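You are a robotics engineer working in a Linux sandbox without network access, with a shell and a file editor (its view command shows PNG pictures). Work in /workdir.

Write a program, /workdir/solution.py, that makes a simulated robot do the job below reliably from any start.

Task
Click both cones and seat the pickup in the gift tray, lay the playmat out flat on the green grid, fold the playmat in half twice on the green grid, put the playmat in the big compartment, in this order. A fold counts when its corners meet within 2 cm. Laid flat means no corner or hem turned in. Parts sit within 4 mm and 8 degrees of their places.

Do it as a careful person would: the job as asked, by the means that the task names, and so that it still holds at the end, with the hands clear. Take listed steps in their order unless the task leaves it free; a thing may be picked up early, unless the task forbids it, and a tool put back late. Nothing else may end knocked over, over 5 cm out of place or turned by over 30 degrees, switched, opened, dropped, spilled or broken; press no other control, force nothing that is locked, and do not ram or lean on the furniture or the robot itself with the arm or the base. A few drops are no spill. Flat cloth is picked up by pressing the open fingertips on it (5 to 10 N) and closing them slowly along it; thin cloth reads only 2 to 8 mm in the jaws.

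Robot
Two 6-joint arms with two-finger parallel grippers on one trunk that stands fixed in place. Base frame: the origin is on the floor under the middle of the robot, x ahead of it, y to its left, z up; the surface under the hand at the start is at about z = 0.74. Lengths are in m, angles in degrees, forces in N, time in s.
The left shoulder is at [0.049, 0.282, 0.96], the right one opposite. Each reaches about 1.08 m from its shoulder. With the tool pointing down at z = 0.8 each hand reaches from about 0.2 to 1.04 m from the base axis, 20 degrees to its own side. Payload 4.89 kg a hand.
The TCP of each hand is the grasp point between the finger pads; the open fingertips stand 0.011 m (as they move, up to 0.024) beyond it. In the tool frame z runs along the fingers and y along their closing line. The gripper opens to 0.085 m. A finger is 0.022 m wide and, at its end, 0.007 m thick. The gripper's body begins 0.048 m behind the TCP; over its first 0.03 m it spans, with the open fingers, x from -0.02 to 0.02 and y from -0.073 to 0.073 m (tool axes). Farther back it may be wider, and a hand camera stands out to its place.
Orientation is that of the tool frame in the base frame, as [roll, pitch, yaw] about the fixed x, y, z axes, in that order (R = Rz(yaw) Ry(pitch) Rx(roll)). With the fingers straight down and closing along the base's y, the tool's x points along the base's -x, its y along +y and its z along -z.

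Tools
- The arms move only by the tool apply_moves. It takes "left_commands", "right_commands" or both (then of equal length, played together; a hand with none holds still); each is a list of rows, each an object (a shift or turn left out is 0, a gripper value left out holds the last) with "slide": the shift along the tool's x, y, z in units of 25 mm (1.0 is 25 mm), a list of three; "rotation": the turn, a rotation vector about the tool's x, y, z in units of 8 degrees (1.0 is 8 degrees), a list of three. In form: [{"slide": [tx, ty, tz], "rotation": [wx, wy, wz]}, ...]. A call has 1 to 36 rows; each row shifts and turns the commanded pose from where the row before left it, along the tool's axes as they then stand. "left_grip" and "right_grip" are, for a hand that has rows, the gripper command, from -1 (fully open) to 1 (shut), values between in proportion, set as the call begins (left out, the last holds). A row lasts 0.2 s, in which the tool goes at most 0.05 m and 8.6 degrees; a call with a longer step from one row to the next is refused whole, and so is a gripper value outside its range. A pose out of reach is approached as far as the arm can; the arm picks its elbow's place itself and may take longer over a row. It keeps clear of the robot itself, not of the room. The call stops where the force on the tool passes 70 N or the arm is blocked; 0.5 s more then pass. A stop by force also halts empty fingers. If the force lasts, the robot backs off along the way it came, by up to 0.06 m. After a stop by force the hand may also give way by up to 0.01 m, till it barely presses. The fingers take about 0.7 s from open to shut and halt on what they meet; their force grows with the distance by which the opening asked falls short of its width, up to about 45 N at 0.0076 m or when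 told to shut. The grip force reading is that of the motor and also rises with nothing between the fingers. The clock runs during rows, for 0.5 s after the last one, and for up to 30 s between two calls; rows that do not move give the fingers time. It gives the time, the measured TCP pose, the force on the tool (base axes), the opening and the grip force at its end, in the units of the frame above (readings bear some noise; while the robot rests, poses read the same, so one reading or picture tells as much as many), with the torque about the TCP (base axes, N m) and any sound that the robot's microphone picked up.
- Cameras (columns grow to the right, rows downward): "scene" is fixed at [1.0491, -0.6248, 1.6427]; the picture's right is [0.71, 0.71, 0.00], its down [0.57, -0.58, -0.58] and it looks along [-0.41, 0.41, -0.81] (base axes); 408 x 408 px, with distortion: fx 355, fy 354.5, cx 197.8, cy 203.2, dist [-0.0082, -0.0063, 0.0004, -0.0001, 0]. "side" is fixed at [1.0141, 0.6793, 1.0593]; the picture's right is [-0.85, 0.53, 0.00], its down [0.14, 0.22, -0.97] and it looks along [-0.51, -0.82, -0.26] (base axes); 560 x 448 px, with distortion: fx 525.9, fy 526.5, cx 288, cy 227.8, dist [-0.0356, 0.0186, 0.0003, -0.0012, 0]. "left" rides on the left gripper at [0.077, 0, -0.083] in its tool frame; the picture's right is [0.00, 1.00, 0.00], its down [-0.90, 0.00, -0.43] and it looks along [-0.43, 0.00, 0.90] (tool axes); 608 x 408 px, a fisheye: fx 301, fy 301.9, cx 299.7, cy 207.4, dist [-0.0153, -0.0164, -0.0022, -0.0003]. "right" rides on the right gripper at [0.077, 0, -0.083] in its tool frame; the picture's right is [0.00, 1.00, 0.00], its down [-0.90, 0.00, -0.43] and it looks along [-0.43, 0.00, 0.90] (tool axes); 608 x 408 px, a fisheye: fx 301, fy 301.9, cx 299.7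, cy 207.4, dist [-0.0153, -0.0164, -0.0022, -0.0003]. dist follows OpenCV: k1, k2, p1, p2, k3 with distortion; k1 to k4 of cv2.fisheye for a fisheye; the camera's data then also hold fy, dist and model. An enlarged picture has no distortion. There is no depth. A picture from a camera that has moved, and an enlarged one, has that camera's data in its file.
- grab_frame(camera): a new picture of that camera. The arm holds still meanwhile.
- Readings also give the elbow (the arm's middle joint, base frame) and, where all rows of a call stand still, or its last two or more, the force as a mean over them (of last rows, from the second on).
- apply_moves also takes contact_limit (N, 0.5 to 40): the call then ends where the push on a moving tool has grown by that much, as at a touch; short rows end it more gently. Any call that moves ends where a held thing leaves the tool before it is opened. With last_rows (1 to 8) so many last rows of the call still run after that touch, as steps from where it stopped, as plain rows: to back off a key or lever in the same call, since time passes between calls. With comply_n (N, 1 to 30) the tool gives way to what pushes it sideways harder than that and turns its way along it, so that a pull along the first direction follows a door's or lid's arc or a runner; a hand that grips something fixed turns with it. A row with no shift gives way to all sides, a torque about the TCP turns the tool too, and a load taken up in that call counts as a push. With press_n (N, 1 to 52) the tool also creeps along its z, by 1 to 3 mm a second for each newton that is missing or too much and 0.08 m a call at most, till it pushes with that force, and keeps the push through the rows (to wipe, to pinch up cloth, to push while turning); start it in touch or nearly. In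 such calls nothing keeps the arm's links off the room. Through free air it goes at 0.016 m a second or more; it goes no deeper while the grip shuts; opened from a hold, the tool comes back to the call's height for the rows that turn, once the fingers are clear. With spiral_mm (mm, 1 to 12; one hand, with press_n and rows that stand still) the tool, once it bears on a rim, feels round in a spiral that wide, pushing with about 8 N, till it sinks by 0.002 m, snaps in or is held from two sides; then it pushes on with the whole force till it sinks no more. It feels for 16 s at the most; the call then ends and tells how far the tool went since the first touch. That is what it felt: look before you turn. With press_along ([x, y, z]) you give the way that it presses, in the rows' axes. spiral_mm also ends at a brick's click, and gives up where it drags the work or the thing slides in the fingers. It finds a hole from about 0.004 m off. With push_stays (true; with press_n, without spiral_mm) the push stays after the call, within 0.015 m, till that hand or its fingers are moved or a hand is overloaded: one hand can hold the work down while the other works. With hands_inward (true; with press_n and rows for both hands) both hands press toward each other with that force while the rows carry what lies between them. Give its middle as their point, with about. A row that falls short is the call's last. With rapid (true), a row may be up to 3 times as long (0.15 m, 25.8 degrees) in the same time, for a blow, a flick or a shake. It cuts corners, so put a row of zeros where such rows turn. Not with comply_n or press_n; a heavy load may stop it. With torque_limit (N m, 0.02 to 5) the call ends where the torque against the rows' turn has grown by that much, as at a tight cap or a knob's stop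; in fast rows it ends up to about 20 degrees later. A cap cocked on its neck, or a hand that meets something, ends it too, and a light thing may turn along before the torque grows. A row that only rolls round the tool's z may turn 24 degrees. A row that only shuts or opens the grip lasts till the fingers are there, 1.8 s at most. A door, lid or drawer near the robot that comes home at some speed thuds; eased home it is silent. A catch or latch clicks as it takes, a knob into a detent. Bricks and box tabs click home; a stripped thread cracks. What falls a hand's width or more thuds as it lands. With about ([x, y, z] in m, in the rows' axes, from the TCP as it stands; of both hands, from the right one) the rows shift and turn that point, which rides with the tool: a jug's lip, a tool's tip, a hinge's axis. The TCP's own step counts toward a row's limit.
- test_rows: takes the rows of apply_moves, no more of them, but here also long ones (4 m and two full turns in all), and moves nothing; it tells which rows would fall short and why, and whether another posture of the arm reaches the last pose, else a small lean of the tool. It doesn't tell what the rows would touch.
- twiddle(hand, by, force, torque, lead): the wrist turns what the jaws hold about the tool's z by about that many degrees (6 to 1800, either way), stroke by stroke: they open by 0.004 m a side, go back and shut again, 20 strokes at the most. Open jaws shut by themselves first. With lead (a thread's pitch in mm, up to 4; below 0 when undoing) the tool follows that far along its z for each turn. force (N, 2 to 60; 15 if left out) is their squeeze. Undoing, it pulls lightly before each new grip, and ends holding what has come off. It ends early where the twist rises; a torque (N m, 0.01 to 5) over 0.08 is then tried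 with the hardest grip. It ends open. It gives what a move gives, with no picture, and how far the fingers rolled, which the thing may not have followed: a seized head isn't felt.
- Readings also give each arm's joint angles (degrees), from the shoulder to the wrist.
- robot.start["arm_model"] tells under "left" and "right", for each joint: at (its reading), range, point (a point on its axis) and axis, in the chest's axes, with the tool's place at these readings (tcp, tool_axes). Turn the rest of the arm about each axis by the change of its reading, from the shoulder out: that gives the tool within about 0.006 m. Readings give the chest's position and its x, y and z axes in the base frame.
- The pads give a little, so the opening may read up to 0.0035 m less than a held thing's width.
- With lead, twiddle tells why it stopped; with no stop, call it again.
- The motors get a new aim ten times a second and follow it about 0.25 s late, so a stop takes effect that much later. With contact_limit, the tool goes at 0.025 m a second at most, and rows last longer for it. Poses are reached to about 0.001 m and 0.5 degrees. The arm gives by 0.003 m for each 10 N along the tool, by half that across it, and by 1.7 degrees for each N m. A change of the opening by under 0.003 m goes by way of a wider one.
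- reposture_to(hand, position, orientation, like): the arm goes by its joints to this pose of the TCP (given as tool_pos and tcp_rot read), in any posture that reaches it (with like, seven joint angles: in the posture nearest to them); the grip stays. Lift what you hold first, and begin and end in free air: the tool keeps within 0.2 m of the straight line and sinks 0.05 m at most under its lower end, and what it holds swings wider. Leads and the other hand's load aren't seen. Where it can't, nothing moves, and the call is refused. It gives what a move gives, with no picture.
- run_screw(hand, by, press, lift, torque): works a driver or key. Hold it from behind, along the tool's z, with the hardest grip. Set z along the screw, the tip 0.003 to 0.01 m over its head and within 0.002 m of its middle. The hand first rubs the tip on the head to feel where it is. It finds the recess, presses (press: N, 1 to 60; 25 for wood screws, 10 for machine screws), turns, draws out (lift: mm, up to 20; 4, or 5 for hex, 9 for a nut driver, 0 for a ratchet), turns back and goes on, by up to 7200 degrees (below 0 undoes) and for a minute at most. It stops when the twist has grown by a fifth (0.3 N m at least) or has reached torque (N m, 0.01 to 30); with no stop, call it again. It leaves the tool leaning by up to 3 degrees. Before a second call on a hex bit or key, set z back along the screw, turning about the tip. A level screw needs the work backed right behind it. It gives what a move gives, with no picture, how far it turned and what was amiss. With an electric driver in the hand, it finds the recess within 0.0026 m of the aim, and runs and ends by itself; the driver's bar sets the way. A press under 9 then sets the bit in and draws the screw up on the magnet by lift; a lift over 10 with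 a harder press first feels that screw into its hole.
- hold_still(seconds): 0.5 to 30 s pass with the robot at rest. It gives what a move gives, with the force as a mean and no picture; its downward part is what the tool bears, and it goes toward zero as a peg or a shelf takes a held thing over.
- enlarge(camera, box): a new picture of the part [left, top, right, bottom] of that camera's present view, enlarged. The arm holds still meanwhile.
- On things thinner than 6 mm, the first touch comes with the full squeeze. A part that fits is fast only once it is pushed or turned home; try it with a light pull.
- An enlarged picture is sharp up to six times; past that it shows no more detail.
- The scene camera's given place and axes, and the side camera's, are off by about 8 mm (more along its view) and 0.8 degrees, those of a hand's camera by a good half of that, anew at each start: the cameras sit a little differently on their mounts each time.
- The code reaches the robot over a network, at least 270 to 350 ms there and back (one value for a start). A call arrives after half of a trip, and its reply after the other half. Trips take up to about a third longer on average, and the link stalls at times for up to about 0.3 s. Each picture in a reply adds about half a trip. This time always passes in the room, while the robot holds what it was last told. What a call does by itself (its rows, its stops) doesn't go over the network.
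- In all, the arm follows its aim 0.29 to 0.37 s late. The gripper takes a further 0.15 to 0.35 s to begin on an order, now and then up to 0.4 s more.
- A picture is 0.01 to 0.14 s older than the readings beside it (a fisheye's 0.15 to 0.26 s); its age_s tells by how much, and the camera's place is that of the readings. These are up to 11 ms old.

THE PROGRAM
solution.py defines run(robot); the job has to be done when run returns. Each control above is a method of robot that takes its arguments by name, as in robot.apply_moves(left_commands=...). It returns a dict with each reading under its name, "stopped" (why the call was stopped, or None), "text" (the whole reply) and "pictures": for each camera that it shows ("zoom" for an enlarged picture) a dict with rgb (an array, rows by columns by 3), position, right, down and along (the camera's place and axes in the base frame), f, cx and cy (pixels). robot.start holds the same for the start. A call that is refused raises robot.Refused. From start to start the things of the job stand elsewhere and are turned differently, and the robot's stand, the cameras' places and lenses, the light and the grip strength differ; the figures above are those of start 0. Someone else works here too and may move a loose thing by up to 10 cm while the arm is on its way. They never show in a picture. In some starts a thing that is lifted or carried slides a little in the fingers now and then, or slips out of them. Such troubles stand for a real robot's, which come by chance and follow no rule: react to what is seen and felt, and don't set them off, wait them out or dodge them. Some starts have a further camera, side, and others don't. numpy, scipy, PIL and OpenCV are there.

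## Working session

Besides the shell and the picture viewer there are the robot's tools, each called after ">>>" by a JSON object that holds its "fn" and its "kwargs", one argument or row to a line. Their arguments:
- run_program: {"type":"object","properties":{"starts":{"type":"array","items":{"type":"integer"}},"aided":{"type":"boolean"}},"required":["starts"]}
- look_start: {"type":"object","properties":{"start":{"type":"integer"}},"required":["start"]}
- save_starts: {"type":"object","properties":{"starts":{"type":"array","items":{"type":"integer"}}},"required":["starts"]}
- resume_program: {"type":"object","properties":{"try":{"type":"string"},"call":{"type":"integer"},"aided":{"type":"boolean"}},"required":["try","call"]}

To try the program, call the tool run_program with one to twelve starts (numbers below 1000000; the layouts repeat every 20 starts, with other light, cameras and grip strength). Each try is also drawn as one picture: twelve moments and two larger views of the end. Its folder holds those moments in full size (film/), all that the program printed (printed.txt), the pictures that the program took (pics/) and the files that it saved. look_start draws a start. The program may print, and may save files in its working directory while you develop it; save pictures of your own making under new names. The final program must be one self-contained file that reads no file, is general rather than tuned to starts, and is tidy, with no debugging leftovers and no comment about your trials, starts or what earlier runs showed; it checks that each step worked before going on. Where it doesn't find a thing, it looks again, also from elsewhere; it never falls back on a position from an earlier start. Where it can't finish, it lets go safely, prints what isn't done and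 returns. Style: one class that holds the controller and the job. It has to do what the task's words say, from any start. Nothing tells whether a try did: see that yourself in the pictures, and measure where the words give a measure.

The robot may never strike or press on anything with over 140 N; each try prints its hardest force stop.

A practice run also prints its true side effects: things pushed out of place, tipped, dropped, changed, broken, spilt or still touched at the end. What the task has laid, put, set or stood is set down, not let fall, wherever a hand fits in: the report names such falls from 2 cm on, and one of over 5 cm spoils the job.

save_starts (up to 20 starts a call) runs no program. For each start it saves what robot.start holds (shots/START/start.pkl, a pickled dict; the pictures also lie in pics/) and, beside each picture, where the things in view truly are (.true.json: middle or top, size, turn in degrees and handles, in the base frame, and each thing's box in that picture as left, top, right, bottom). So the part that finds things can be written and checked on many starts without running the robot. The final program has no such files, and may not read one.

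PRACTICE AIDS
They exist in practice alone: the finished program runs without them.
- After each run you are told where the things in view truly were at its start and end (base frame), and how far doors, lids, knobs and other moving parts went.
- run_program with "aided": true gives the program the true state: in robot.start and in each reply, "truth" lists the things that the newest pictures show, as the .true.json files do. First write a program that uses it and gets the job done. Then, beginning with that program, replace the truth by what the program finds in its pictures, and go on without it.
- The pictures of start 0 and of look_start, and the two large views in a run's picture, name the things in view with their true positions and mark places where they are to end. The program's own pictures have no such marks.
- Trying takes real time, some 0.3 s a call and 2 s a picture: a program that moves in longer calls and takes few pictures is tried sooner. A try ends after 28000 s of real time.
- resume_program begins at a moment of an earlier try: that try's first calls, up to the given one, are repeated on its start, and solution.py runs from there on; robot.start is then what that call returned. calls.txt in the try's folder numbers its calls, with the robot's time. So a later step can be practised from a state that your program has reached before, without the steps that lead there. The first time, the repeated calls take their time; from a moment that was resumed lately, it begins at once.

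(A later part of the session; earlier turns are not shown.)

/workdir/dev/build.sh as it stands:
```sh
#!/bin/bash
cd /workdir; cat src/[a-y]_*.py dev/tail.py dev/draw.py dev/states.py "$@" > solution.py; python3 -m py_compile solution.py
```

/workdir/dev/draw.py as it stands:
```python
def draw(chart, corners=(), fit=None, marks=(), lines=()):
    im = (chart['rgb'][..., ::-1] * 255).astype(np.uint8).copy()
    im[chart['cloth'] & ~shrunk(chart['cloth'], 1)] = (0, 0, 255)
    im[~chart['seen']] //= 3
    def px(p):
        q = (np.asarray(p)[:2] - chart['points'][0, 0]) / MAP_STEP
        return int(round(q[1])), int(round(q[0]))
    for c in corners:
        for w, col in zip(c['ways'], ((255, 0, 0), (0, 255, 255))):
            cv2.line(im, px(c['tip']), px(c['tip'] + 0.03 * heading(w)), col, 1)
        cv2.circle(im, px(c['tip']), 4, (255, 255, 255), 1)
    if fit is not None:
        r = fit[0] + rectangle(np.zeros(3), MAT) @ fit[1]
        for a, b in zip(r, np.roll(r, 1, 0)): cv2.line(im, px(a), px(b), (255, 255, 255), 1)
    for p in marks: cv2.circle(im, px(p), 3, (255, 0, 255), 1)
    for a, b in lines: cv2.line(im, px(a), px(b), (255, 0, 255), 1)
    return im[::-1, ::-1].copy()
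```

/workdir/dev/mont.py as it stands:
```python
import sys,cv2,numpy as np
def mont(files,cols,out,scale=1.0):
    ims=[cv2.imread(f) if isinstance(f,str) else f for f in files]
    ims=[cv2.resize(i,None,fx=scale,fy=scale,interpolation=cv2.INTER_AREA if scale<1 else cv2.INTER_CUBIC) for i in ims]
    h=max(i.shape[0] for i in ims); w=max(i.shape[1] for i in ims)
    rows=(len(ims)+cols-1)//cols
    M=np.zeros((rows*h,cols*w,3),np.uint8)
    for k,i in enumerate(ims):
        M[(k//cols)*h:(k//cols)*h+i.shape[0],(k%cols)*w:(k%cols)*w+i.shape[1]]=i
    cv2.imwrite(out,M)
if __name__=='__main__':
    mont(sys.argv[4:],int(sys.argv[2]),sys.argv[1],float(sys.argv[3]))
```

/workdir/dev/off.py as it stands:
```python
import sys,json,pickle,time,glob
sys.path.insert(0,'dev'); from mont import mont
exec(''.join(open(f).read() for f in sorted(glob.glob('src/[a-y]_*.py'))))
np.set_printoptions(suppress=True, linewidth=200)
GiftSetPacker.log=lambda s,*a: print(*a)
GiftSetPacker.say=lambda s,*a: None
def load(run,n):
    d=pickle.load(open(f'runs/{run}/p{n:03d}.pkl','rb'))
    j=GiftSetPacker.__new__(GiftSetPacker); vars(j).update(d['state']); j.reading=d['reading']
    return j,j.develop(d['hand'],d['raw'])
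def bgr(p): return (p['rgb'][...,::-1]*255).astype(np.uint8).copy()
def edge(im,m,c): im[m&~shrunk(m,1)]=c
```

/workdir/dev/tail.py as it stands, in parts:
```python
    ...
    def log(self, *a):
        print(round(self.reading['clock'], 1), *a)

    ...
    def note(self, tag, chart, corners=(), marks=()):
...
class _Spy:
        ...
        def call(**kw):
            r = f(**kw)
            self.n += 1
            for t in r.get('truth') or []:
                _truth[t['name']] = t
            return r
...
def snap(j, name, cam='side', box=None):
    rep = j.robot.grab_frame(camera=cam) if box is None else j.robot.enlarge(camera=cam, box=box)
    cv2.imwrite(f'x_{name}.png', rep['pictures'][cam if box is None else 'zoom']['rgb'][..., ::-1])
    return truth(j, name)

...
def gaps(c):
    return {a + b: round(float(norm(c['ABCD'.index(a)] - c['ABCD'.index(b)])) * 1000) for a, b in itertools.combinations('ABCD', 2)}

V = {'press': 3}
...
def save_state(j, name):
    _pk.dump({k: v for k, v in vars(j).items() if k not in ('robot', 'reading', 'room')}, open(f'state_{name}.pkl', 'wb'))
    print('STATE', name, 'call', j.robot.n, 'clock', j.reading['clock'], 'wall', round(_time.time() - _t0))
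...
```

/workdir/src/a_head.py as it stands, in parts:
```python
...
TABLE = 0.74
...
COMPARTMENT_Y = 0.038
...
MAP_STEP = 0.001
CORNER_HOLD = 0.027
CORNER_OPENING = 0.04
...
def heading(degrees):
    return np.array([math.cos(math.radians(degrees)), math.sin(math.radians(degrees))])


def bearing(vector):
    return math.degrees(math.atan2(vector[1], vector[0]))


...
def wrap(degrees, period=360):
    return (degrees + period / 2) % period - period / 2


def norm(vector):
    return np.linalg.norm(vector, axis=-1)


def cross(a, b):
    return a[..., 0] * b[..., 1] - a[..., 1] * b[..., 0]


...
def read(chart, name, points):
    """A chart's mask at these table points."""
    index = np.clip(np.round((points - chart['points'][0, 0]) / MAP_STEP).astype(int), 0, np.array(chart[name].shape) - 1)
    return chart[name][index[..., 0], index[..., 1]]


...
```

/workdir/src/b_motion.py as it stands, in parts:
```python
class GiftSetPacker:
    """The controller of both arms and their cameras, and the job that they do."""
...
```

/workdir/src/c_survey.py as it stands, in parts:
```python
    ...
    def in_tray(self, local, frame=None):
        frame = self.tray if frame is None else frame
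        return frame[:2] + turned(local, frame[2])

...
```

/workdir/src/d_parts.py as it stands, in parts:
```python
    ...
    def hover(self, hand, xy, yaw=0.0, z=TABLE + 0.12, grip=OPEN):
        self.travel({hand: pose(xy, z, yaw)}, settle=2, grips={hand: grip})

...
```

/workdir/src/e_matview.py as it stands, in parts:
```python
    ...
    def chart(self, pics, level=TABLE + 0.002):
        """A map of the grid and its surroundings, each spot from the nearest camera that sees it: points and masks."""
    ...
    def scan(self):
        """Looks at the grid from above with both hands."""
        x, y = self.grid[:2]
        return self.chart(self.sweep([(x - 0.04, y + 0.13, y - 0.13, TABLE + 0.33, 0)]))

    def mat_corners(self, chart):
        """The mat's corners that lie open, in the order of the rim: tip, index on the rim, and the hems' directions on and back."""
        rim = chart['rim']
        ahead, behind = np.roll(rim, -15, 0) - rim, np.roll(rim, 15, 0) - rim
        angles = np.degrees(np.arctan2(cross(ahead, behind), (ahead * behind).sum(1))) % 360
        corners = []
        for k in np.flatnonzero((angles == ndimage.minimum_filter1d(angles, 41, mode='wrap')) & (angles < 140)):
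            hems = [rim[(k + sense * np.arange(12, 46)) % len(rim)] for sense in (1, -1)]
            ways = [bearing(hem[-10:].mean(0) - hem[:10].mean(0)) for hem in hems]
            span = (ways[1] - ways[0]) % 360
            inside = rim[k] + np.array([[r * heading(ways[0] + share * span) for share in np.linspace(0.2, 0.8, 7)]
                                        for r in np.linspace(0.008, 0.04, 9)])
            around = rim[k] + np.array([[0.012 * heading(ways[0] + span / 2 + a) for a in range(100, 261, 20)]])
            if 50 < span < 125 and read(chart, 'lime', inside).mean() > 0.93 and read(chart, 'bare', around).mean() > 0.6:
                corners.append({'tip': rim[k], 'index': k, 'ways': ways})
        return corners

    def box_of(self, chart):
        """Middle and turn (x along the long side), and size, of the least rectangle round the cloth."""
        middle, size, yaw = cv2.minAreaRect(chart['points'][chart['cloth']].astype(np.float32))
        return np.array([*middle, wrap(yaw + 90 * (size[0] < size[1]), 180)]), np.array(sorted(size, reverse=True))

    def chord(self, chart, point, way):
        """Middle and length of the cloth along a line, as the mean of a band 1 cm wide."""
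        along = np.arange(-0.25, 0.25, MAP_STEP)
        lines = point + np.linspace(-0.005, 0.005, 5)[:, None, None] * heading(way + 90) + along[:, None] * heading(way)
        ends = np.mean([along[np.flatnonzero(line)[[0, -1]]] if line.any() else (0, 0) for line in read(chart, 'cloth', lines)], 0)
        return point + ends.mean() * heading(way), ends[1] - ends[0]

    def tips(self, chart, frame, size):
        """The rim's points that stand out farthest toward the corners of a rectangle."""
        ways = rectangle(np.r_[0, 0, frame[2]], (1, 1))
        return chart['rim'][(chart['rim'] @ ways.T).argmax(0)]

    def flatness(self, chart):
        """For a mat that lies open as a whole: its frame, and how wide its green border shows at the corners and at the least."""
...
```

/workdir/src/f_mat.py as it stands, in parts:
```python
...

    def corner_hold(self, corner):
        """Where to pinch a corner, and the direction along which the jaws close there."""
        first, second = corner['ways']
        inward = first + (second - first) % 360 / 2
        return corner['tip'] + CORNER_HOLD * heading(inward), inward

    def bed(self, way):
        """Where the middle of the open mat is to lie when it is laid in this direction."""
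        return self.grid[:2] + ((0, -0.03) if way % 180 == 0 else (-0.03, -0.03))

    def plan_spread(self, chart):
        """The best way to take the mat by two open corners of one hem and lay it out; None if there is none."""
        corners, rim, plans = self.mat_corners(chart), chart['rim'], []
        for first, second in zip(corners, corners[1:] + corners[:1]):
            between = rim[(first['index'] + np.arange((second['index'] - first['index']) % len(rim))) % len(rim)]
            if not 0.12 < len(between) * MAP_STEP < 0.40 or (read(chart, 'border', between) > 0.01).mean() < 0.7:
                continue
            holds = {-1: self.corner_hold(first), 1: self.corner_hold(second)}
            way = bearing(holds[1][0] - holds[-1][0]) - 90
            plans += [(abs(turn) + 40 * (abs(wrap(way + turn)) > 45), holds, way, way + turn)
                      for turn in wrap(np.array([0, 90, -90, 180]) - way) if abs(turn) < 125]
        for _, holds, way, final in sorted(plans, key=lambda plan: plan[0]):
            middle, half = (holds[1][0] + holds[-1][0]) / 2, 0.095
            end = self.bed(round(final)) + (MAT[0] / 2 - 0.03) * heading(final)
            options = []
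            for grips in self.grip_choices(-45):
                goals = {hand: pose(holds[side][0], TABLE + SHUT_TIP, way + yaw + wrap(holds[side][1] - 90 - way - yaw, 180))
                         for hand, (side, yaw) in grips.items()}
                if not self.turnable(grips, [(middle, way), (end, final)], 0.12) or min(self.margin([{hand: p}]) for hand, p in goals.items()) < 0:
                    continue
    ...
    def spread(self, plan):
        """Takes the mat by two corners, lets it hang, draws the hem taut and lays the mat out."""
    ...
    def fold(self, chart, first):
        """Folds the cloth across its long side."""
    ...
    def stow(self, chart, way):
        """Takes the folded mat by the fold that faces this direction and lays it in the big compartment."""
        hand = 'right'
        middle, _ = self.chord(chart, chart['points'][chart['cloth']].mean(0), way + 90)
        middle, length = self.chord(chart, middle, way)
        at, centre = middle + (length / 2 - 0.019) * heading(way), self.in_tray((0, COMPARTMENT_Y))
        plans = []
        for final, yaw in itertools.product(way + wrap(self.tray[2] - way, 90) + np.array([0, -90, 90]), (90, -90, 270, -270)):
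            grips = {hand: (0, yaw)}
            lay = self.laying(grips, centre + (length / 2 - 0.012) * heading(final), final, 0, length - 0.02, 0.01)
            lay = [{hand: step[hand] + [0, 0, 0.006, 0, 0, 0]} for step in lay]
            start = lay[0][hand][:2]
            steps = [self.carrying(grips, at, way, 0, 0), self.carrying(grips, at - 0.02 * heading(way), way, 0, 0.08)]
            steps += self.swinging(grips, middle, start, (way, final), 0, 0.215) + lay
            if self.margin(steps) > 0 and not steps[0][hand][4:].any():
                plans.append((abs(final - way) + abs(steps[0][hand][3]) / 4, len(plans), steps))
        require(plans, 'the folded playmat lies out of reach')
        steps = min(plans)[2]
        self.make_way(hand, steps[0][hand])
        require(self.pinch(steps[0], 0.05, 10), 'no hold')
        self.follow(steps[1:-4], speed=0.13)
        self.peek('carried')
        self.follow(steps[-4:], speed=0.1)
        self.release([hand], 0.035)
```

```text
truly, at the start (base frame, m): gift tray middle [0.577, -0.056, 0.76], turned -171.0 degrees; mini pickup middle [0.403, 0.363, 0.753], turned 52.0 degrees; traffic cone middle [0.502, 0.209, 0.76], turned 74.0 degrees; traffic cone middle [0.377, 0.188, 0.76], turned 119.0 degrees; playmat middle [0.707, 0.317, 0.76], its own corners [[0.652, 0.422, 0.745], [0.64, 0.244, 0.746], [0.762, 0.212, 0.778], [0.781, 0.4, 0.745]], 29% lying open; green grid top [0.55, 0.01, 0.74], turned 90.0 degrees; big compartment top [0.584, -0.094, 0.744], turned -171.0 degrees; toy tray middle [0.522, 0.356, 0.746], turned -96.0 degrees; red plug middle [0.495, 0.582, 0.746], turned 0.0 degrees; yellow plug middle [0.395, 0.577, 0.746], turned 0.0 degrees; black plug middle [0.445, 0.625, 0.746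], turned 0.0 degrees; green plug middle [0.545, 0.607, 0.746], turned 0.0 degrees; mat tray middle [0.706, 0.32, 0.757], turned -99.0 degrees; supply switch middle [0.691, 0.67, 0.815], turned to -12.0 degrees (shut -12.0, open 12.0)
truly, at the end (base frame, m): gift tray middle [0.578, -0.407, 0.76], turned -170.0 degrees; mini pickup middle [0.559, -0.296, 0.775], turned -170.0 degrees; traffic cone middle [0.636, -0.282, 0.79], turned 35.0 degrees; traffic cone middle [0.482, -0.308, 0.79], turned 118.0 degrees; playmat middle [0.496, -0.005, 0.751], its own corners [[0.627, 0.15, 0.745], [0.388, 0.003, 0.741], [0.381, -0.082, 0.744], [0.686, -0.032, 0.742]], 46% lying open; green grid top [0.55, 0.01, 0.74], turned 90.0 degrees; big compartment top [0.584, -0.445, 0.744], turned -170.0 degrees; toy tray middle [0.522, 0.356, 0.746], turned -96.0 degrees; mat tray middle [0.706, 0.317, 0.757], turned -99.0 degrees
truly, parts that move: supply switch turns from -12 (shut) to 12 (open) degrees: -12 at the start, -12 to -12 on the way, -12 at the end
] [0.0004 0.0005 0.0365] [ 0.   1.7 -0. ] 0.00012
74.6 insert [  0.5765  -0.0559 189.4453] 5 16 0.81
76.8 held [0.0004 0.0005 0.0365] [-0.      0.0006  0.0365] [0.  0.2 0. ] 0.00015
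81.5 touch -0.0002 left [0.4809, 0.0425, 0.8067, -0.1, -0.1, 0.0002] F [0.8, 0.0, 0.8] w 0.0154 gf 42.0 ['heard: snap', "stopped in row 8 (left hand): the force on the tool changed by as much as was asked; the commanded pose now lies on the row's line, as far along as the tool got"]
86.6 insert [  0.5768  -0.0568 189.6126] 14 21 1.0
86.6 see cone [0.4812 0.0427 0.7699] 0.0 4e-05 0.77
86.6 seated cone [0.0001 0.0006] 0
90.9 see pickup [0.4032 0.3631 0.7399] -127.5 0.00024 0.74
96.4 see pickup [0.4034 0.3623 0.7391] -127.5 0.00017 0.74
102.8 grasp left [0.4044, 0.3622, 0.7799, -127.7, -0.0, -0.0] F [0.0, 0.6, 1.1] w 0.0267 gf 42.1 []
104.6 held [-0.0002 -0.0008  0.0399] [-0.0003  0.0002  0.0399] [ 0.  -0.6 -0. ] 0.00026
110.2 insert [  0.5768  -0.0565 189.7287] 10 17 0.89
112.4 held [-0.0003  0.0002  0.0399] [0.0002 0.0005 0.0399] [0.  1.1 0. ] 0.00025
118.2 touch 0.0079 left [0.5574, 0.0544, 0.802, 9.6993, -0.3606, -0.2645] F [0.4, -0.5, 0.1] w 0.0267 gf 42.0 ["stopped in row 6 (left hand): the force on the tool changed by as much as was asked; the commanded pose now lies on the row's line, as far along as the tool got"]
123.5 insert [  0.5769  -0.0568 189.6271] 14 21 1.0
123.5 see pickup [0.5578 0.055  0.7618] 9.4 0.00018 0.762
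123.5 seated pickup [-0.0002 -0.0001] 0.2
STATE rigid call 74 clock 123.5 wall 233
137.6 wall right [0.6026, -0.208, 0.7822, 9.5997, -0.0486, -0.3125] F [-0.9, 0.1, 4.2] w 0.0031 gf 36.6 []
142.6 slid right [0.6043, -0.5585, 0.782, 9.6995, -0.1466, -0.3294] F [-0.1, 1.0, 5.0] w 0.0031 gf 37.2 []
STATE clear call 81 clock 146.1 wall 264
149.4 heap [ 0.705  0.313 -6.072] [0.193 0.18 ]
151.8 heap [ 0.704  0.313 -4.865] [0.194 0.179]
158.2 heap left [0.6969, 0.2481, 0.7831, 84.8998, -0.1903, 0.1174] F [-0.4, -1.4, 0.2] w 0.0499 gf 0.0 []
164.1 heap left [0.6967, 0.2486, 0.7835, 84.9999, -0.0909, 0.1083] F [-0.3, 0.0, 0.8] w 0.0034 gf 12.4 []
170.5 towed left [0.3731, -0.0303, 0.7851, 0.0997, 0.0995, 0.3002] F [0.1, 0.6, 0.1] w 0.0034 gf 12.1 []
STATE towed call 91 clock 174.2 wall 386
178.1 call 94 pic 36 scan {'top_z': 0.796, 'own_corners': [[0.627, 0.15, 0.745], [0.388, 0.003, 0.741], [0.381, -0.082, 0.744], [0.686, -0.032, 0.742]], 'lies_open': 0.46}
     gaps {'AB': 281, 'AC': 338, 'AD': 191, 'BC': 85, 'BD': 300, 'CD': 309}
None
Tue Dec 22 15:03:31 2026

start 14: the program ran to its end; ended at 224 s after 114 calls; force stops 0; side effects: none; picture: runs/030_start14/film.png
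truly, at the start (base frame, m): gift tray middle [0.649, -0.231, 0.76], turned 6.0 degrees; mini pickup middle [0.751, 0.162, 0.753], turned 120.0 degrees; traffic cone middle [0.601, 0.501, 0.76], turned 121.0 degrees; traffic cone middle [0.717, -0.009, 0.76], turned -129.0 degrees; playmat middle [0.915, 0.324, 0.76], its own corners [[0.826, 0.402, 0.745], [0.878, 0.231, 0.746], [1.004, 0.245, 0.778], [0.954, 0.428, 0.745]], 29% lying open; green grid top [0.7, 0.01, 0.74], turned 90.0 degrees; big compartment top [0.645, -0.193, 0.744], turned 6.0 degrees; toy tray middle [0.636, 0.254, 0.746], turned -79.0 degrees; red plug middle [0.645, 0.582, 0.746], turned 0.0 degrees; yellow plug middle [0.545, 0.577, 0.746], turned 0.0 degrees; mat tray middle [0.913, 0.327, 0.757], turned -79.0 degrees; green plug middle [0.695, 0.607, 0.746], turned 0.0 degrees; black plug middle [0.595, 0.625, 0.746], turned 0.0 degrees
truly, at the end (base frame, m): gift tray middle [0.647, -0.404, 0.76], turned 6.0 degrees; mini pickup middle [0.661, -0.517, 0.775], turned 7.0 degrees; traffic cone middle [0.582, -0.526, 0.79], turned 122.0 degrees; traffic cone middle [0.737, -0.508, 0.79], turned -130.0 degrees; playmat middle [0.649, 0.009, 0.749], its own corners [[0.778, 0.178, 0.741], [0.545, -0.02, 0.741], [0.525, -0.058, 0.741], [0.844, -0.029, 0.741]], 56% lying open; green grid top [0.7, 0.01, 0.74], turned 90.0 degrees; big compartment top [0.643, -0.366, 0.744], turned 6.0 degrees; toy tray middle [0.636, 0.254, 0.746], turned -79.0 degrees
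truly, parts that move: supply switch turns from -12 (shut) to 12 (open) degrees: -12 at the start, -12 to -12 on the way, -12 at the end
7  0.0361] [ 0.  -0.1 -0. ] 0.00063
168.3 touch 0.0078 right [0.6617, -0.3438, 0.7983, 6.799, 0.2505, 0.4327] F [0.8, 0.6, -0.1] w 0.0288 gf 36.5 ["stopped in row 6 (right hand): the force on the tool changed by as much as was asked; the commanded pose now lies on the row's line, as far along as the tool got"]
173.5 insert [ 0.6491 -0.2304  6.6717] 14 21 1.0
173.5 see pickup [ 0.6636 -0.3427  0.7609] -172.8 0.00024 0.762
173.5 seated pickup [0.0008 0.0003] 0.6
STATE rigid call 95 clock 173.5 wall 279
183.7 wall right [0.6304, -0.0803, 0.7818, 6.6, 0.0115, -0.0993] F [0.8, 0.1, -0.6] w 0.0026 gf 32.5 []
186.9 slid right [0.6288, -0.2518, 0.7841, 6.3, 0.011, -0.0994] F [-0.3, 0.1, -1.4] w 0.0026 gf 32.7 []
STATE clear call 101 clock 190.0 wall 302
194.5 heap [ 0.916  0.321 12.995] [0.185 0.192]
196.8 heap [ 0.915  0.32  14.036] [0.182 0.194]
203.7 heap left [0.9316, 0.2528, 0.7883, 103.5004, -0.4628, -0.214] F [0.6, 0.1, 0.0] w 0.0498 gf 0.0 []
209.6 heap left [0.9315, 0.2529, 0.7878, 103.5004, -0.4628, -0.214] F [-0.7, -0.6, 0.3] w 0.0033 gf 7.8 []
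216.3 towed left [0.5231, -0.0316, 0.7872, -0.1005, -0.3003, -0.1995] F [-0.2, -0.1, -0.2] w 0.0026 gf 5.4 []
STATE towed call 111 clock 219.6 wall 406
222.5 call 114 pic 37 scan {'top_z': 0.789, 'own_corners': [[0.778, 0.178, 0.741], [0.545, -0.02, 0.741], [0.525, -0.058, 0.741], [0.844, -0.029, 0.741]], 'lies_open': 0.56}
     gaps {'AB': 306, 'AC': 346, 'AD': 217, 'BC': 43, 'BD': 299, 'CD': 320}
{'goals': {'left': array([  0.76083162,   0.15724582,   0.764     , -26.43245613,   0.        ,   0.        ]), 'right': array([ 0.8176266 , -0.02026518,  0.764     , 71.99326718,  0.        ,  0.        ])}, 'leant': None, 'grips': {'left': (1, -45), 'right': (-1, 45)}, 'lift': [{'left': array([  0.76027937,   0.15897188,   0.844     , -27.25782891,   0.        ,   0.        ]), 'right': array([ 0.81817886, -0.02199124,  0.844     , 62.74217109,  0.        ,  0.        ])}, {'left': array([  0.70313312,   0.14068783,   1.004     , -27.25782891,   0.        ,   0.        ]), 'right': array([ 0.76103261, -0.04027529,  1.004     , 62.74217109,  0.        ,  0.        ])}, {'left': array([  0.41311196,   0.07481409,   1.149     , -45.        ,   0.        ,   0.        ]), 'right': array([ 0.41311196, -0.11518591,  1.149     , 45.        ,  0.        ,  0.        ])}], 'start': array([ 0.41311196, -0.02018591]), 'end': array([ 0.84991196, -0.02018591]), 'way': np.float64(-1.4210854715202004e-14)}
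Tue Dec 22 15:03:51 2026

start 15: the program ran to its end; ended at 185 s after 100 calls; force stops 0; side effects: none; picture: runs/030_start15/film.png
truly, at the start (base frame, m): gift tray middle [0.613, -0.143, 0.76], turned 7.0 degrees; mini pickup middle [0.613, 0.183, 0.753], turned -71.0 degrees; traffic cone middle [0.5, 0.448, 0.76], turned -36.0 degrees; traffic cone middle [0.489, 0.154, 0.76], turned 127.0 degrees; playmat middle [0.796, 0.361, 0.76], its own corners [[0.702, 0.432, 0.745], [0.767, 0.266, 0.746], [0.891, 0.289, 0.778], [0.828, 0.468, 0.745]], 29% lying open; green grid top [0.65, 0.06, 0.74], turned 90.0 degrees; big compartment top [0.609, -0.105, 0.744], turned 7.0 degrees; toy tray middle [0.61, 0.4, 0.746], turned -90.0 degrees; mat tray middle [0.794, 0.363, 0.757], turned -74.0 degrees; red plug middle [0.595, 0.632, 0.746], turned 0.0 degrees; green plug middle [0.645, 0.657, 0.746], turned 0.0 degrees; supply switch middle [0.791, 0.72, 0.815], turned to -12.0 degrees (shut -12.0, open 12.0); yellow plug middle [0.495, 0.627, 0.746], turned 0.0 degrees; black plug middle [0.545, 0.675, 0.746], turned 0.0 degrees
truly, at the end (base frame, m): gift tray middle [0.611, -0.35, 0.76], turned 6.0 degrees; mini pickup middle [0.624, -0.462, 0.775], turned 7.0 degrees; traffic cone middle [0.547, -0.472, 0.79], turned -43.0 degrees; traffic cone middle [0.702, -0.455, 0.79], turned 128.0 degrees; playmat middle [0.594, 0.049, 0.752], its own corners [[0.719, 0.205, 0.748], [0.511, 0.051, 0.741], [0.518, 0.03, 0.741], [0.773, 0.049, 0.743]], 43% lying open; green grid top [0.65, 0.06, 0.74], turned 90.0 degrees; big compartment top [0.607, -0.312, 0.744], turned 6.0 degrees; toy tray middle [0.61, 0.4, 0.746], turned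 -90.0 degrees; mat tray middle [0.795, 0.36, 0.757], turned -74.0 degrees
truly, parts that move: supply switch turns from -12 (shut) to 12 (open) degrees: -12 at the start, -12 to -12 on the way, -12 at the end
ommanded pose now lies on the row's line, as far along as the tool got"]
89.2 insert [ 0.6131 -0.1406  6.6944] 14 19 1.0
89.2 see cone [ 0.7041 -0.2448  0.7699] 0.0 4e-05 0.77
89.2 seated cone [ 0.0005 -0.0005] 0
95.4 see pickup [0.6116 0.184  0.7411] 108.8 0.0002 0.74
99.5 see pickup [0.6126 0.1834 0.74  ] 109.0 0.00017 0.74
106.1 grasp right [0.6113, 0.1829, 0.7765, -70.6995, 0.217, 0.2879] F [0.1, -0.6, 0.1] w 0.0287 gf 20.1 []
107.8 held [-0.0002  0.0015  0.0365] [ 0.0001 -0.0001  0.0365] [-0.  -0.3  0. ] 0.00033
112.1 insert [ 0.613  -0.1406  6.594 ] 9 18 0.85
114.3 held [ 0.0001 -0.0001  0.0365] [0.0005 0.0014 0.0365] [ 0.  -0.1 -0. ] 0.00053
117.8 touch 0.0001 right [0.6265, -0.2535, 0.8064, 7.3995, 0.1597, 0.3233] F [0.9, -0.1, 0.3] w 0.0287 gf 20.1 ["stopped in row 3 (right hand): the force on the tool changed by as much as was asked; the commanded pose now lies on the row's line, as far along as the tool got"]
121.2 insert [ 0.6126 -0.1409  6.7582] 10 18 0.82
123.4 held [0.0005 0.0014 0.0365] [0.0004 0.0011 0.0365] [-0.   0.1  0. ] 0.00041
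130.6 touch 0.0078 right [0.626, -0.2538, 0.7987, 7.4008, -0.3361, 0.2589] F [-0.2, -0.7, 0.8] w 0.0287 gf 20.0 ["stopped in row 6 (right hand): the force on the tool changed by as much as was asked; the commanded pose now lies on the row's line, as far along as the tool got"]
135.5 insert [ 0.613  -0.1408  6.6664] 14 21 1.0
135.5 see pickup [ 0.6262 -0.2527  0.761 ] -172.6 0.00022 0.762
135.5 seated pickup [-0.0004  0.0008] 0.7
STATE rigid call 81 clock 135.5 wall 244
145.3 wall right [0.5951, 0.0128, 0.7808, 6.5, -0.0, -0.0] F [0.5, -0.5, -0.2] w 0.0034 gf 15.8 []
148.8 slid right [0.5938, -0.1977, 0.7806, 6.3, 0.011, -0.0994] F [0.5, 0.1, 0.3] w 0.0034 gf 15.8 []
STATE clear call 87 clock 151.8 wall 265
155.5 heap [ 0.797  0.357 18.435] [0.18  0.195]
158.0 heap [ 0.797  0.358 18.435] [0.181 0.194]
164.7 heap left [0.8148, 0.2942, 0.7833, 108.2995, -0.2841, 0.222] F [-0.2, 0.1, -0.1] w 0.05 gf 0.0 []
170.6 heap left [0.815, 0.2939, 0.7828, 108.2997, -0.1891, 0.2534] F [-0.6, 1.3, 0.2] w 0.0038 gf 6.1 []
177.1 towed left [0.4704, 0.0194, 0.7842, 0.3, 0.0, 0.0] F [0.3, -0.3, -0.5] w 0.0036 gf 5.2 []
STATE towed call 97 clock 180.5 wall 389
183.4 call 100 pic 35 scan {'top_z': 0.79, 'own_corners': [[0.719, 0.205, 0.748], [0.511, 0.051, 0.741], [0.518, 0.03, 0.741], [0.773, 0.049, 0.743]], 'lies_open': 0.43}
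     gaps {'AB': 259, 'AC': 267, 'AD': 165, 'BC': 22, 'BD': 262, 'CD': 256}
None
Tue Dec 22 15:03:28 2026

start 17: the program ran to its end; ended at 174 s after 87 calls; force stops 0; side effects: none; picture: runs/030_start17/film.png
truly, at the start (base frame, m): gift tray middle [0.789, -0.392, 0.76], turned -103.0 degrees; mini pickup middle [0.568, 0.279, 0.753], turned 76.0 degrees; traffic cone middle [0.578, 0.053, 0.76], turned 8.0 degrees; traffic cone middle [0.692, 0.123, 0.76], turned 58.0 degrees; playmat middle [0.853, 0.224, 0.76], its own corners [[0.76, 0.297, 0.745], [0.822, 0.129, 0.746], [0.946, 0.15, 0.778], [0.887, 0.33, 0.745]], 28% lying open; green grid top [0.7, -0.04, 0.74], turned 90.0 degrees; big compartment top [0.827, -0.401, 0.744], turned -103.0 degrees; toy tray middle [0.67, 0.307, 0.746], turned -91.0 degrees; yellow plug middle [0.545, 0.528, 0.746], turned 0.0 degrees; red plug middle [0.645, 0.533, 0.746], turned 0.0 degrees; mat tray middle [0.851, 0.226, 0.757], turned -75.0 degrees; black plug middle [0.595, 0.575, 0.746], turned 0.0 degrees; green plug middle [0.695, 0.558, 0.746], turned 0.0 degrees
truly, at the end (base frame, m): gift tray middle [0.79, -0.44, 0.76], turned -103.0 degrees; mini pickup middle [0.679, -0.415, 0.775], turned -103.0 degrees; traffic cone middle [0.661, -0.49, 0.79], turned 9.0 degrees; traffic cone middle [0.696, -0.338, 0.79], turned 57.0 degrees; playmat middle [0.643, -0.044, 0.753], its own corners [[0.77, 0.11, 0.743], [0.567, -0.043, 0.741], [0.548, -0.084, 0.741], [0.832, -0.078, 0.742]], 45% lying open; green grid top [0.7, -0.04, 0.74], turned 90.0 degrees; big compartment top [0.827, -0.448, 0.744], turned -103.0 degrees; toy tray middle [0.67, 0.307, 0.746], turned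 -91.0 degrees; mat tray middle [0.853, 0.224, 0.757], turned -75.0 degrees
truly, parts that move: supply switch turns from -12 (shut) to 12 (open) degrees: -12 at the start, -12 to -12 on the way, -12 at the end
1   0.0363] [0.  0.5 0. ] 0.00028
117.7 touch 0.0077 right [0.6791, -0.3668, 0.7986, -102.8999, -0.1198, -0.0752] F [-0.3, 0.0, -0.1] w 0.0288 gf 22.8 ["stopped in row 6 (right hand): the force on the tool changed by as much as was asked; the commanded pose now lies on the row's line, as far along as the tool got"]
123.0 insert [  0.7912  -0.3936 257.2582] 14 21 1.0
123.0 see pickup [ 0.6799 -0.369   0.7619] 77.2 0.00025 0.762
123.0 seated pickup [-0.0006 -0.0004] 0.1
STATE rigid call 68 clock 123.0 wall 239
133.6 wall right [0.8025, -0.5183, 0.7812, -12.8, -0.2925, 0.0665] F [0.5, 1.1, -0.1] w 0.0031 gf 18.7 []
135.5 slid right [0.8026, -0.564, 0.7812, -12.7998, -0.1729, 0.1418] F [-0.2, 0.3, 0.1] w 0.0028 gf 19.2 []
STATE clear call 74 clock 138.6 wall 258
143.0 heap [ 0.853  0.219 17.103] [0.18  0.196]
145.6 heap [ 0.854  0.218 17.103] [0.183 0.197]
152.5 heap left [0.8721, 0.157, 0.7844, 107.0002, 0.162, 0.1541] F [0.5, 0.3, 0.4] w 0.0504 gf 0.0 []
158.4 heap left [0.8717, 0.1573, 0.7845, 107.0, 0.0877, -0.2869] F [-0.7, 1.0, 0.3] w 0.0046 gf 5.0 []
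164.8 towed left [0.5226, -0.0789, 0.7832, -0.1998, 0.0993, -0.2003] F [0.5, -0.7, 0.5] w 0.0035 gf 3.8 []
STATE towed call 84 clock 168.4 wall 383
172.2 call 87 pic 33 scan {'top_z': 0.798, 'own_corners': [[0.77, 0.11, 0.743], [0.567, -0.043, 0.741], [0.548, -0.084, 0.741], [0.832, -0.078, 0.742]], 'lies_open': 0.45}
     gaps {'AB': 254, 'AC': 295, 'AD': 198, 'BC': 45, 'BD': 267, 'CD': 284}
{'goals': {'left': array([  0.75095542,   0.0882597 ,   0.764     , -33.9831405 ,   0.        ,   0.        ]), 'right': array([ 0.80477911, -0.07259983,  0.764     , 75.91248757,  0.        ,  0.        ])}, 'leant': None, 'grips': {'left': (1, -45), 'right': (-1, 45)}, 'lift': [{'left': array([  0.7477229 ,   0.09792054,   0.844     , -26.49972815,   0.        ,   0.        ]), 'right': array([ 0.80801164, -0.08226067,  0.844     , 63.50027185,  0.        ,  0.        ])}, {'left': array([  0.69082357,   0.07888199,   1.004     , -26.49972815,   0.        ,   0.        ]), 'right': array([ 0.75111231, -0.10129922,  1.004     , 63.50027185,  0.        ,  0.        ])}, {'left': array([  0.41272487,   0.02406404,   1.149     , -45.        ,   0.        ,   0.        ]), 'right': array([ 0.41272487, -0.16593596,  1.149     , 45.        ,  0.        ,  0.        ])}], 'start': array([ 0.41272487, -0.07093596]), 'end': array([ 0.84952487, -0.07093596]), 'way': np.float64(-1.4210854715202004e-14)}
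Tue Dec 22 15:02:25 2026
```

```bash
cd /workdir
python3 dev/mont.py view/m.png 4 0.8 runs/030_start{2,3,8,9,12,14,15,17}/x_01_scan.png
```

```text
(no output)
```

View /workdir/view/m.png

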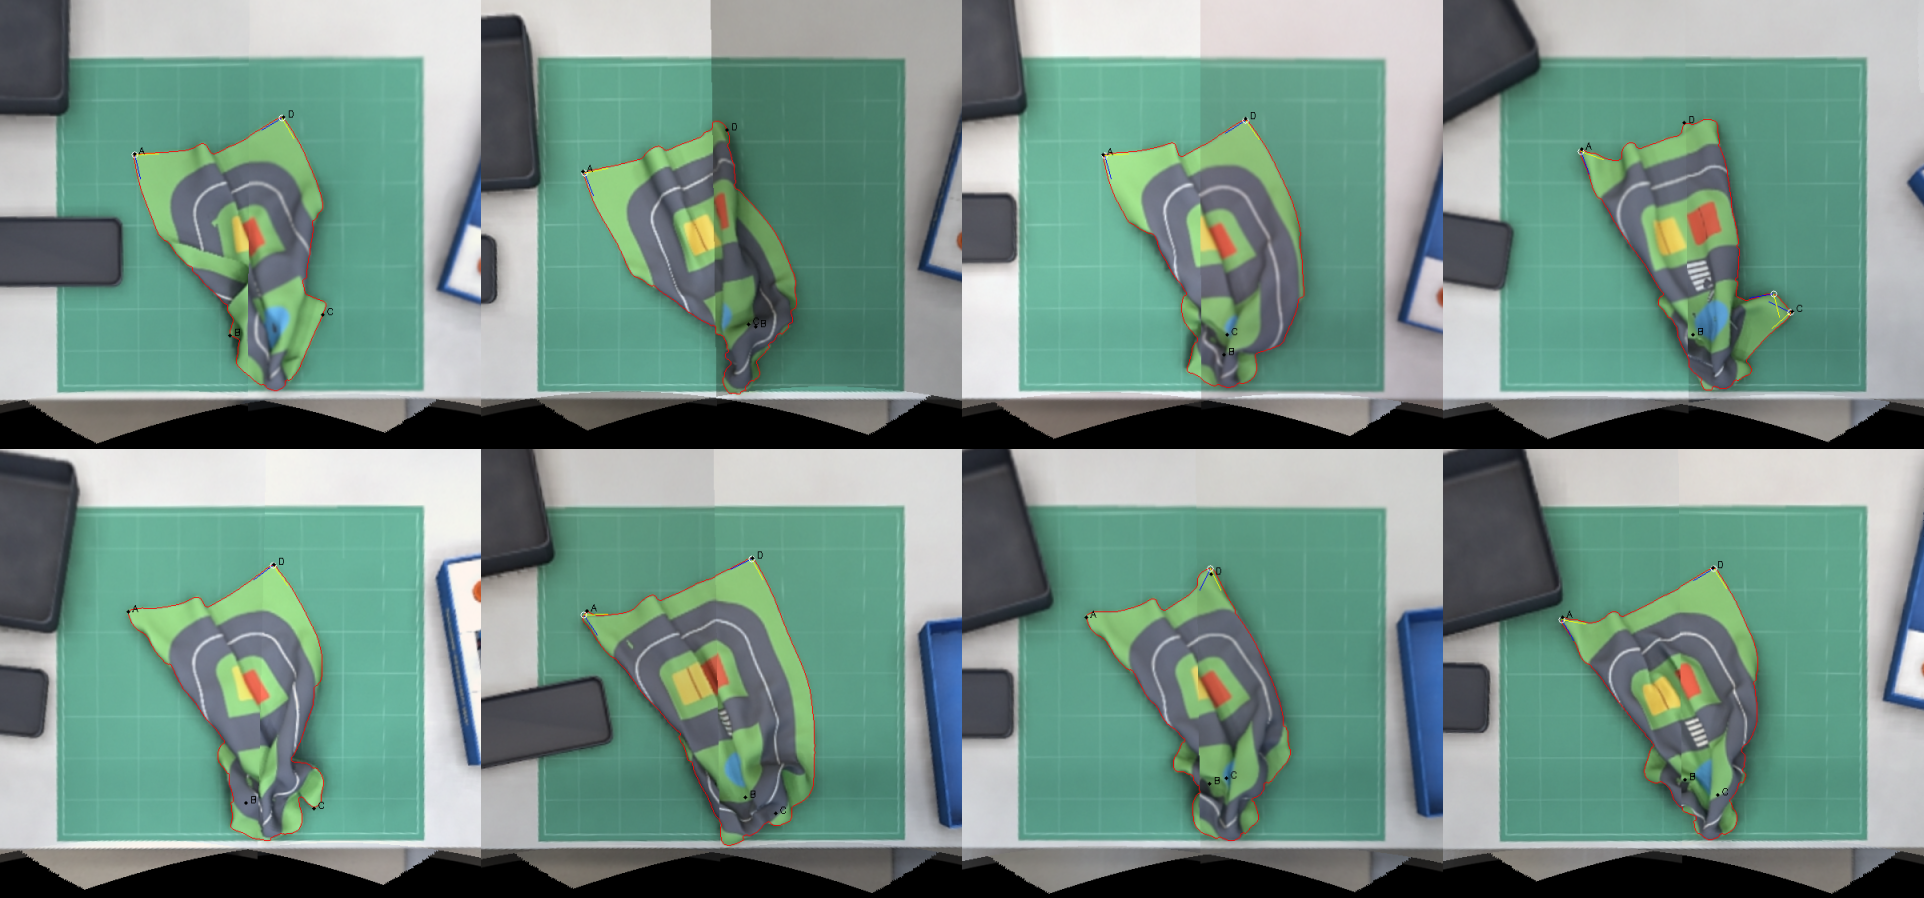

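```bash
cd /workdir; python3 - <<'E'
p='src/e_matview.py'; s=open(p).read()
a=s.index("    def mat_corners("); b=s.index("    def box_of(")
s=s[:a]+'''    def mat_corners(self, chart):
        """The green points of the cloth's outline, in the order of the rim.

        Each has its tip, its index on the rim, the hems' directions on and back, and whether it looks like a whole corner.
        """
        rim = chart['rim']
        hull = cv2.convexHull(rim.astype(np.float32))
        ahead, behind = np.roll(rim, -20, 0) - rim, np.roll(rim, 20, 0) - rim
        angles = np.degrees(np.arctan2(cross(ahead, behind), (ahead * behind).sum(1))) % 360
        corners = []
        for k in np.flatnonzero((angles == ndimage.minimum_filter1d(angles, 41, mode='wrap')) & (angles < 140)):
            hems = [rim[(k + sense * np.arange(12, 46)) % len(rim)] for sense in (1, -1)]
            ways = [bearing(hem[-10:].mean(0) - hem[:10].mean(0)) for hem in hems]
            span = (ways[1] - ways[0] + 30) % 360 - 30
            inward = ways[0] + span / 2
            inside = rim[k] + np.array([[r * heading(inward + share * span) for share in np.linspace(-0.25, 0.25, 5)]
                                        for r in np.linspace(0.008, 0.04, 9)])
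            green = read(chart, 'lime', inside).mean()
            if span < 135 and green > 0.6 and cv2.pointPolygonTest(hull, tuple(rim[k]), True) < 0.008:
                sharp = angles[k] < span + 18
                corners.append({'tip': rim[k], 'index': k, 'ways': ways, 'inward': inward, 'whole': 60 < span < 115 and green > 0.93 and sharp})
        return corners

    def mat_hems(self, chart):
        """Pairs of corners with a nearly straight, green stretch of rim between them."""
        rim, hems = chart['rim'], []
        for first, second in itertools.permutations(self.mat_corners(chart), 2):
            between = rim[(first['index'] + np.arange((second['index'] - first['index']) % len(rim))) % len(rim)]
            line = second['tip'] - first['tip']
            bulge = cross(between - first['tip'], line) / norm(line)
            if 0.11 < norm(line) < 0.39 and -0.06 < bulge.min() and bulge.max() < 0.025 and (read(chart, 'border', between) > 0.008).mean() > 0.7:
                hems.append((first, second))
        return hems

'''+s[b:]
open(p,'w').write(s)
p='src/f_mat.py'; s=open(p).read()
a=s.index("    def corner_hold("); b=s.index("    def bed(")
s=s[:a]+s[b:]
a=s.index("        corners, rim, plans = self.mat_corners(chart)"); b=s.index("        for _, holds, way, final in sorted(plans")
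s=s[:a]+'''        plans = []
        for pair in self.mat_hems(chart):
            holds = {side: (corner['tip'] + CORNER_HOLD * heading(corner['inward']), corner['inward']) for side, corner in zip((-1, 1), pair)}
            way = bearing(holds[1][0] - holds[-1][0]) - 90
            rough = sum(not corner['whole'] for corner in pair)
            plans += [(200 * rough + abs(turn) + 40 * (abs(wrap(way + turn)) > 45), holds, way, way + turn)
                      for turn in wrap(np.array([0, 90, -90, 180]) - way) if abs(turn) < 125]
'''+s[b:]
open(p,'w').write(s)
E
cat >> dev/tail.py <<'E'
import sys as _sys, traceback as _tb
RUN, START = [int(x) for x in _os.path.basename(_os.getcwd()).split('_start')] if '_start' in _os.getcwd() else (0, 0)
def logged(f):
    def run(robot):
        out, _sys.stdout = _sys.stdout, open('log.txt', 'w', buffering=1)
        try:
            f(_Spy(robot))
        except Exception:
            _tb.print_exc(file=_sys.stdout); print('EXC', _tb.format_exc().splitlines()[-1], file=out)
        print('wall', round(_time.time() - _t0), _time.ctime())
        _sys.stdout = out
    return run
def restored(robot, run, name):
    j = GiftSetPacker.__new__(GiftSetPacker)
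    vars(j).update(_pk.load(open(f'/workdir/runs/{run:03d}_start{START}/state_{name}.pkl', 'rb')))
    j.robot, j.reading = robot, robot.start
    return j
E
sed -i 's/^CORNER_HOLD = 0.027/CORNER_HOLD = 0.027/' src/a_head.py
cat > dev/t10.py <<'E'
exec(open('dev/off.py').read()); exec(open('dev/draw.py').read())
def last_chart(run,n=None):
    fs=sorted(glob.glob(f'runs/{run}/p*.pkl')); n=n or int(fs[-1][-7:-4])
    (j,a),(_,b)=load(run,n-1),load(run,n)
    return j,j.chart([a,b])
if __name__=='__main__':
  for run in sys.argv[1:]:
    j,ch=last_chart(run)
    print(run,[(c['tip'].round(3).tolist(),bool(c['whole'])) for c in j.mat_corners(ch)])
    print('   hems',[(a['tip'].round(2).tolist(),b['tip'].round(2).tolist()) for a,b in j.mat_hems(ch)])
    p=j.plan_spread(ch)
    print('   ',p and ({h:g[[0,1,3]].round(2).tolist() for h,g in p['goals'].items()},p['leant'] is None,round(p['way'])))
E
python3 dev/t10.py 030_start{2,3,8,9,12,14,15,17} 029_start0
```

```text
030_start2 [([0.502, -0.196], False), ([0.734, -0.142], True), ([0.687, 0.042], True)]
   hems [([0.73, -0.14], [0.69, 0.04])]
    ({'left': [0.67, 0.02, -36.87], 'right': [0.71, -0.14, 75.87]}, True, 0)
030_start3 [([0.827, 0.012], False), ([0.762, 0.182], True)]
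   hems [([0.83, 0.01], [0.76, 0.18])]
    ({'left': [0.75, 0.16, -28.43], 'right': [0.8, 0.02, 64.67]}, True, 0)
030_start8 [([0.409, -0.154], False), ([0.73, -0.144], True), ([0.686, 0.033], True)]
   hems [([0.73, -0.14], [0.69, 0.03])]
    ({'left': [0.67, 0.01, -34.94], 'right': [0.7, -0.14, 78.66]}, True, 0)
030_start9 [([0.438, -0.174], False), ([0.679, -0.079], False), ([0.641, 0.087], False)]
   hems [([0.68, -0.08], [0.64, 0.09])]
    ({'left': [0.62, 0.07, -45.0], 'right': [0.66, -0.06, 58.07]}, True, 0)
030_start12 [([0.422, -0.092], False), ([0.685, -0.032], True), ([0.627, 0.149], False)]
   hems [([0.68, -0.03], [0.63, 0.15])]
    ({'left': [0.62, 0.12, -19.79], 'right': [0.66, -0.03, 80.71]}, True, 0)
030_start14 [([0.844, -0.028], True), ([0.772, 0.182], False)]
   hems [([0.84, -0.03], [0.77, 0.18])]
    ({'left': [0.76, 0.16, -27.03], 'right': [0.82, -0.02, 72.07]}, True, 0)
030_start15 [([0.78, 0.052], False), ([0.721, 0.205], False)]
   hems [([0.78, 0.05], [0.72, 0.2])]
    ({'left': [0.71, 0.18, -19.35], 'right': [0.75, 0.05, 90.02]}, True, 0)
030_start17 [([0.831, -0.079], True), ([0.767, 0.11], False)]
   hems [([0.83, -0.08], [0.77, 0.11])]
    ({'left': [0.75, 0.09, -33.41], 'right': [0.8, -0.07, 75.91]}, True, 0)
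029_start0 [([0.463, -0.279], True), ([0.786, -0.219], False), ([0.417, -0.009], True)]
   hems [([0.42, -0.01], [0.46, -0.28])]
    ({'left': [0.44, -0.02, 55.11], 'right': [0.48, -0.26, -45.43]}, True, -180)
```

```bash
cd /workdir; cat > dev/e26.py <<'E'
def finish(j):
    for k in range(3):
        ch = j.scan()
        j.note('scan', ch, j.mat_corners(ch))
        save_state(j, f'scan{k}')
        flat = j.flatness(ch)
        if flat and flat[2].min() > 0.047 and flat[3] > 0.012: break
        plan = j.plan_spread(ch)
        if plan is None or k == 2: return
        j.spread(plan)
    j.fold(ch, True)
    ch = j.scan(); j.note('fold1', ch); save_state(j, 'fold1')
    way = j.fold(ch, False)
    ch = j.scan(); j.note('fold2', ch); save_state(j, 'fold2')
    j.stow(ch, way)
    j.hover('right', j.in_tray((0, COMPARTMENT_Y)) + [-0.03, 0], 0, TABLE + 0.22)
    print(gaps(snap(j, '99_end', 'right', [130, 30, 470, 370])))

@logged
def run(robot):
    j = restored(robot, 30, 'towed')
    V['press'] = 5 if START in (2, 14, 3) else 2
    finish(j)
E
dev/build.sh dev/e26.py
```

```text
(no output)
```

>>> {"fn": "resume_program", "kwargs": {
  "try": "030_start2",
  "call": 86,
  "aided": true
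}}

```text
start 2: the program ran to its end; ended at 234 s after 27 calls; force stops 0; side effects: none; picture: runs/031_start2/film.png
truly, at the start (base frame, m): gift tray middle [0.625, -0.431, 0.76], turned -109.0 degrees; mini pickup middle [0.469, 0.164, 0.753], turned -56.0 degrees; traffic cone middle [0.464, 0.363, 0.76], turned -154.0 degrees; traffic cone middle [0.427, -0.097, 0.76], turned -95.0 degrees; playmat middle [0.832, 0.215, 0.76], its own corners [[0.763, 0.311, 0.745], [0.776, 0.133, 0.746], [0.902, 0.119, 0.778], [0.894, 0.308, 0.745]], 29% lying open; green grid top [0.6, -0.09, 0.74], turned 90.0 degrees; big compartment top [0.661, -0.443, 0.744], turned -109.0 degrees; mat tray middle [0.831, 0.218, 0.757], turned -91.0 degrees; toy tray middle [0.565, 0.162, 0.746], turned -90.0 degrees; supply switch middle [0.74, 0.57, 0.815], turned to -12.0 degrees (shut -12.0, open 12.0); green plug middle [0.595, 0.508, 0.746], turned 0.0 degrees; red plug middle [0.545, 0.483, 0.746], turned 0.0 degrees; yellow plug middle [0.445, 0.478, 0.746], turned 0.0 degrees; black plug middle [0.495, 0.525, 0.746], turned 0.0 degrees
truly, at the end (base frame, m): gift tray middle [0.626, -0.498, 0.76], turned -109.0 degrees; mini pickup middle [0.517, -0.463, 0.775], turned -109.0 degrees; traffic cone middle [0.493, -0.536, 0.79], turned -168.0 degrees; traffic cone middle [0.542, -0.388, 0.79], turned -108.0 degrees; playmat middle [0.616, -0.128, 0.742], its own corners [[0.754, 0.015, 0.741], [0.456, 0.015, 0.756], [0.435, -0.267, 0.741], [0.788, -0.264, 0.741]], 97% lying open; green grid top [0.6, -0.09, 0.74], turned 90.0 degrees; big compartment top [0.662, -0.51, 0.744], turned -109.0 degrees; toy tray middle [0.565, 0.162, 0.746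], turned -90.0 degrees
truly, parts that move: supply switch turns from -12 (shut) to 12 (open) degrees: -12 at the start, -12 to -12 on the way, -12 at the end
```

>>> {"fn": "resume_program", "kwargs": {
  "try": "030_start8",
  "call": 87,
  "aided": true
}}

```text
start 8: the program ran to its end; ended at 215 s after 19 calls; force stops 0; side effects: none; picture: runs/032_start8/film.png
truly, at the start (base frame, m): gift tray middle [0.597, -0.211, 0.76], turned -105.0 degrees; mini pickup middle [0.534, 0.012, 0.753], turned 41.0 degrees; traffic cone middle [0.488, 0.31, 0.76], turned -104.0 degrees; traffic cone middle [0.542, 0.101, 0.76], turned 13.0 degrees; playmat middle [0.82, 0.234, 0.76], its own corners [[0.737, 0.319, 0.745], [0.777, 0.144, 0.746], [0.903, 0.149, 0.778], [0.867, 0.335, 0.745]], 29% lying open; green grid top [0.6, -0.09, 0.74], turned 90.0 degrees; big compartment top [0.634, -0.221, 0.744], turned -105.0 degrees; toy tray middle [0.593, 0.247, 0.746], turned -90.0 degrees; mat tray middle [0.818, 0.237, 0.757], turned -83.0 degrees; red plug middle [0.545, 0.482, 0.746], turned 0.0 degrees; green plug middle [0.595, 0.507, 0.746], turned 0.0 degrees; supply switch middle [0.741, 0.57, 0.815], turned to -12.0 degrees (shut -12.0, open 12.0); yellow plug middle [0.445, 0.477, 0.746], turned 0.0 degrees; black plug middle [0.495, 0.525, 0.746], turned 0.0 degrees
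truly, at the end (base frame, m): gift tray middle [0.598, -0.491, 0.76], turned -105.0 degrees; mini pickup middle [0.488, -0.463, 0.775], turned -106.0 degrees; traffic cone middle [0.467, -0.537, 0.79], turned -104.0 degrees; traffic cone middle [0.508, -0.386, 0.79], turned 3.0 degrees; playmat middle [0.535, -0.274, 0.748], its own corners [[0.558, -0.253, 0.741], [0.343, -0.306, 0.7], [0.413, -0.338, 0.753], [0.753, -0.31, 0.742]], 51% lying open; green grid top [0.6, -0.09, 0.74], turned 90.0 degrees; big compartment top [0.635, -0.501, 0.744], turned -105.0 degrees; toy tray middle [0.593, 0.247, 0.746], turned -90.0 degrees
truly, parts that move: supply switch turns from -12 (shut) to 12 (open) degrees: -12 at the start, -12 to -12 on the way, -12 at the end
```

```bash
cd /workdir; ls runs | tail -3; tail -n 1 runs/03[12]*/log.txt
```

```text
030_start9
031_start2
032_start8
==> runs/031_start2/log.txt <==
wall 491 Tue Dec 22 15:17:27 2026

==> runs/032_start8/log.txt <==
wall 410 Tue Dec 22 15:25:48 2026
```

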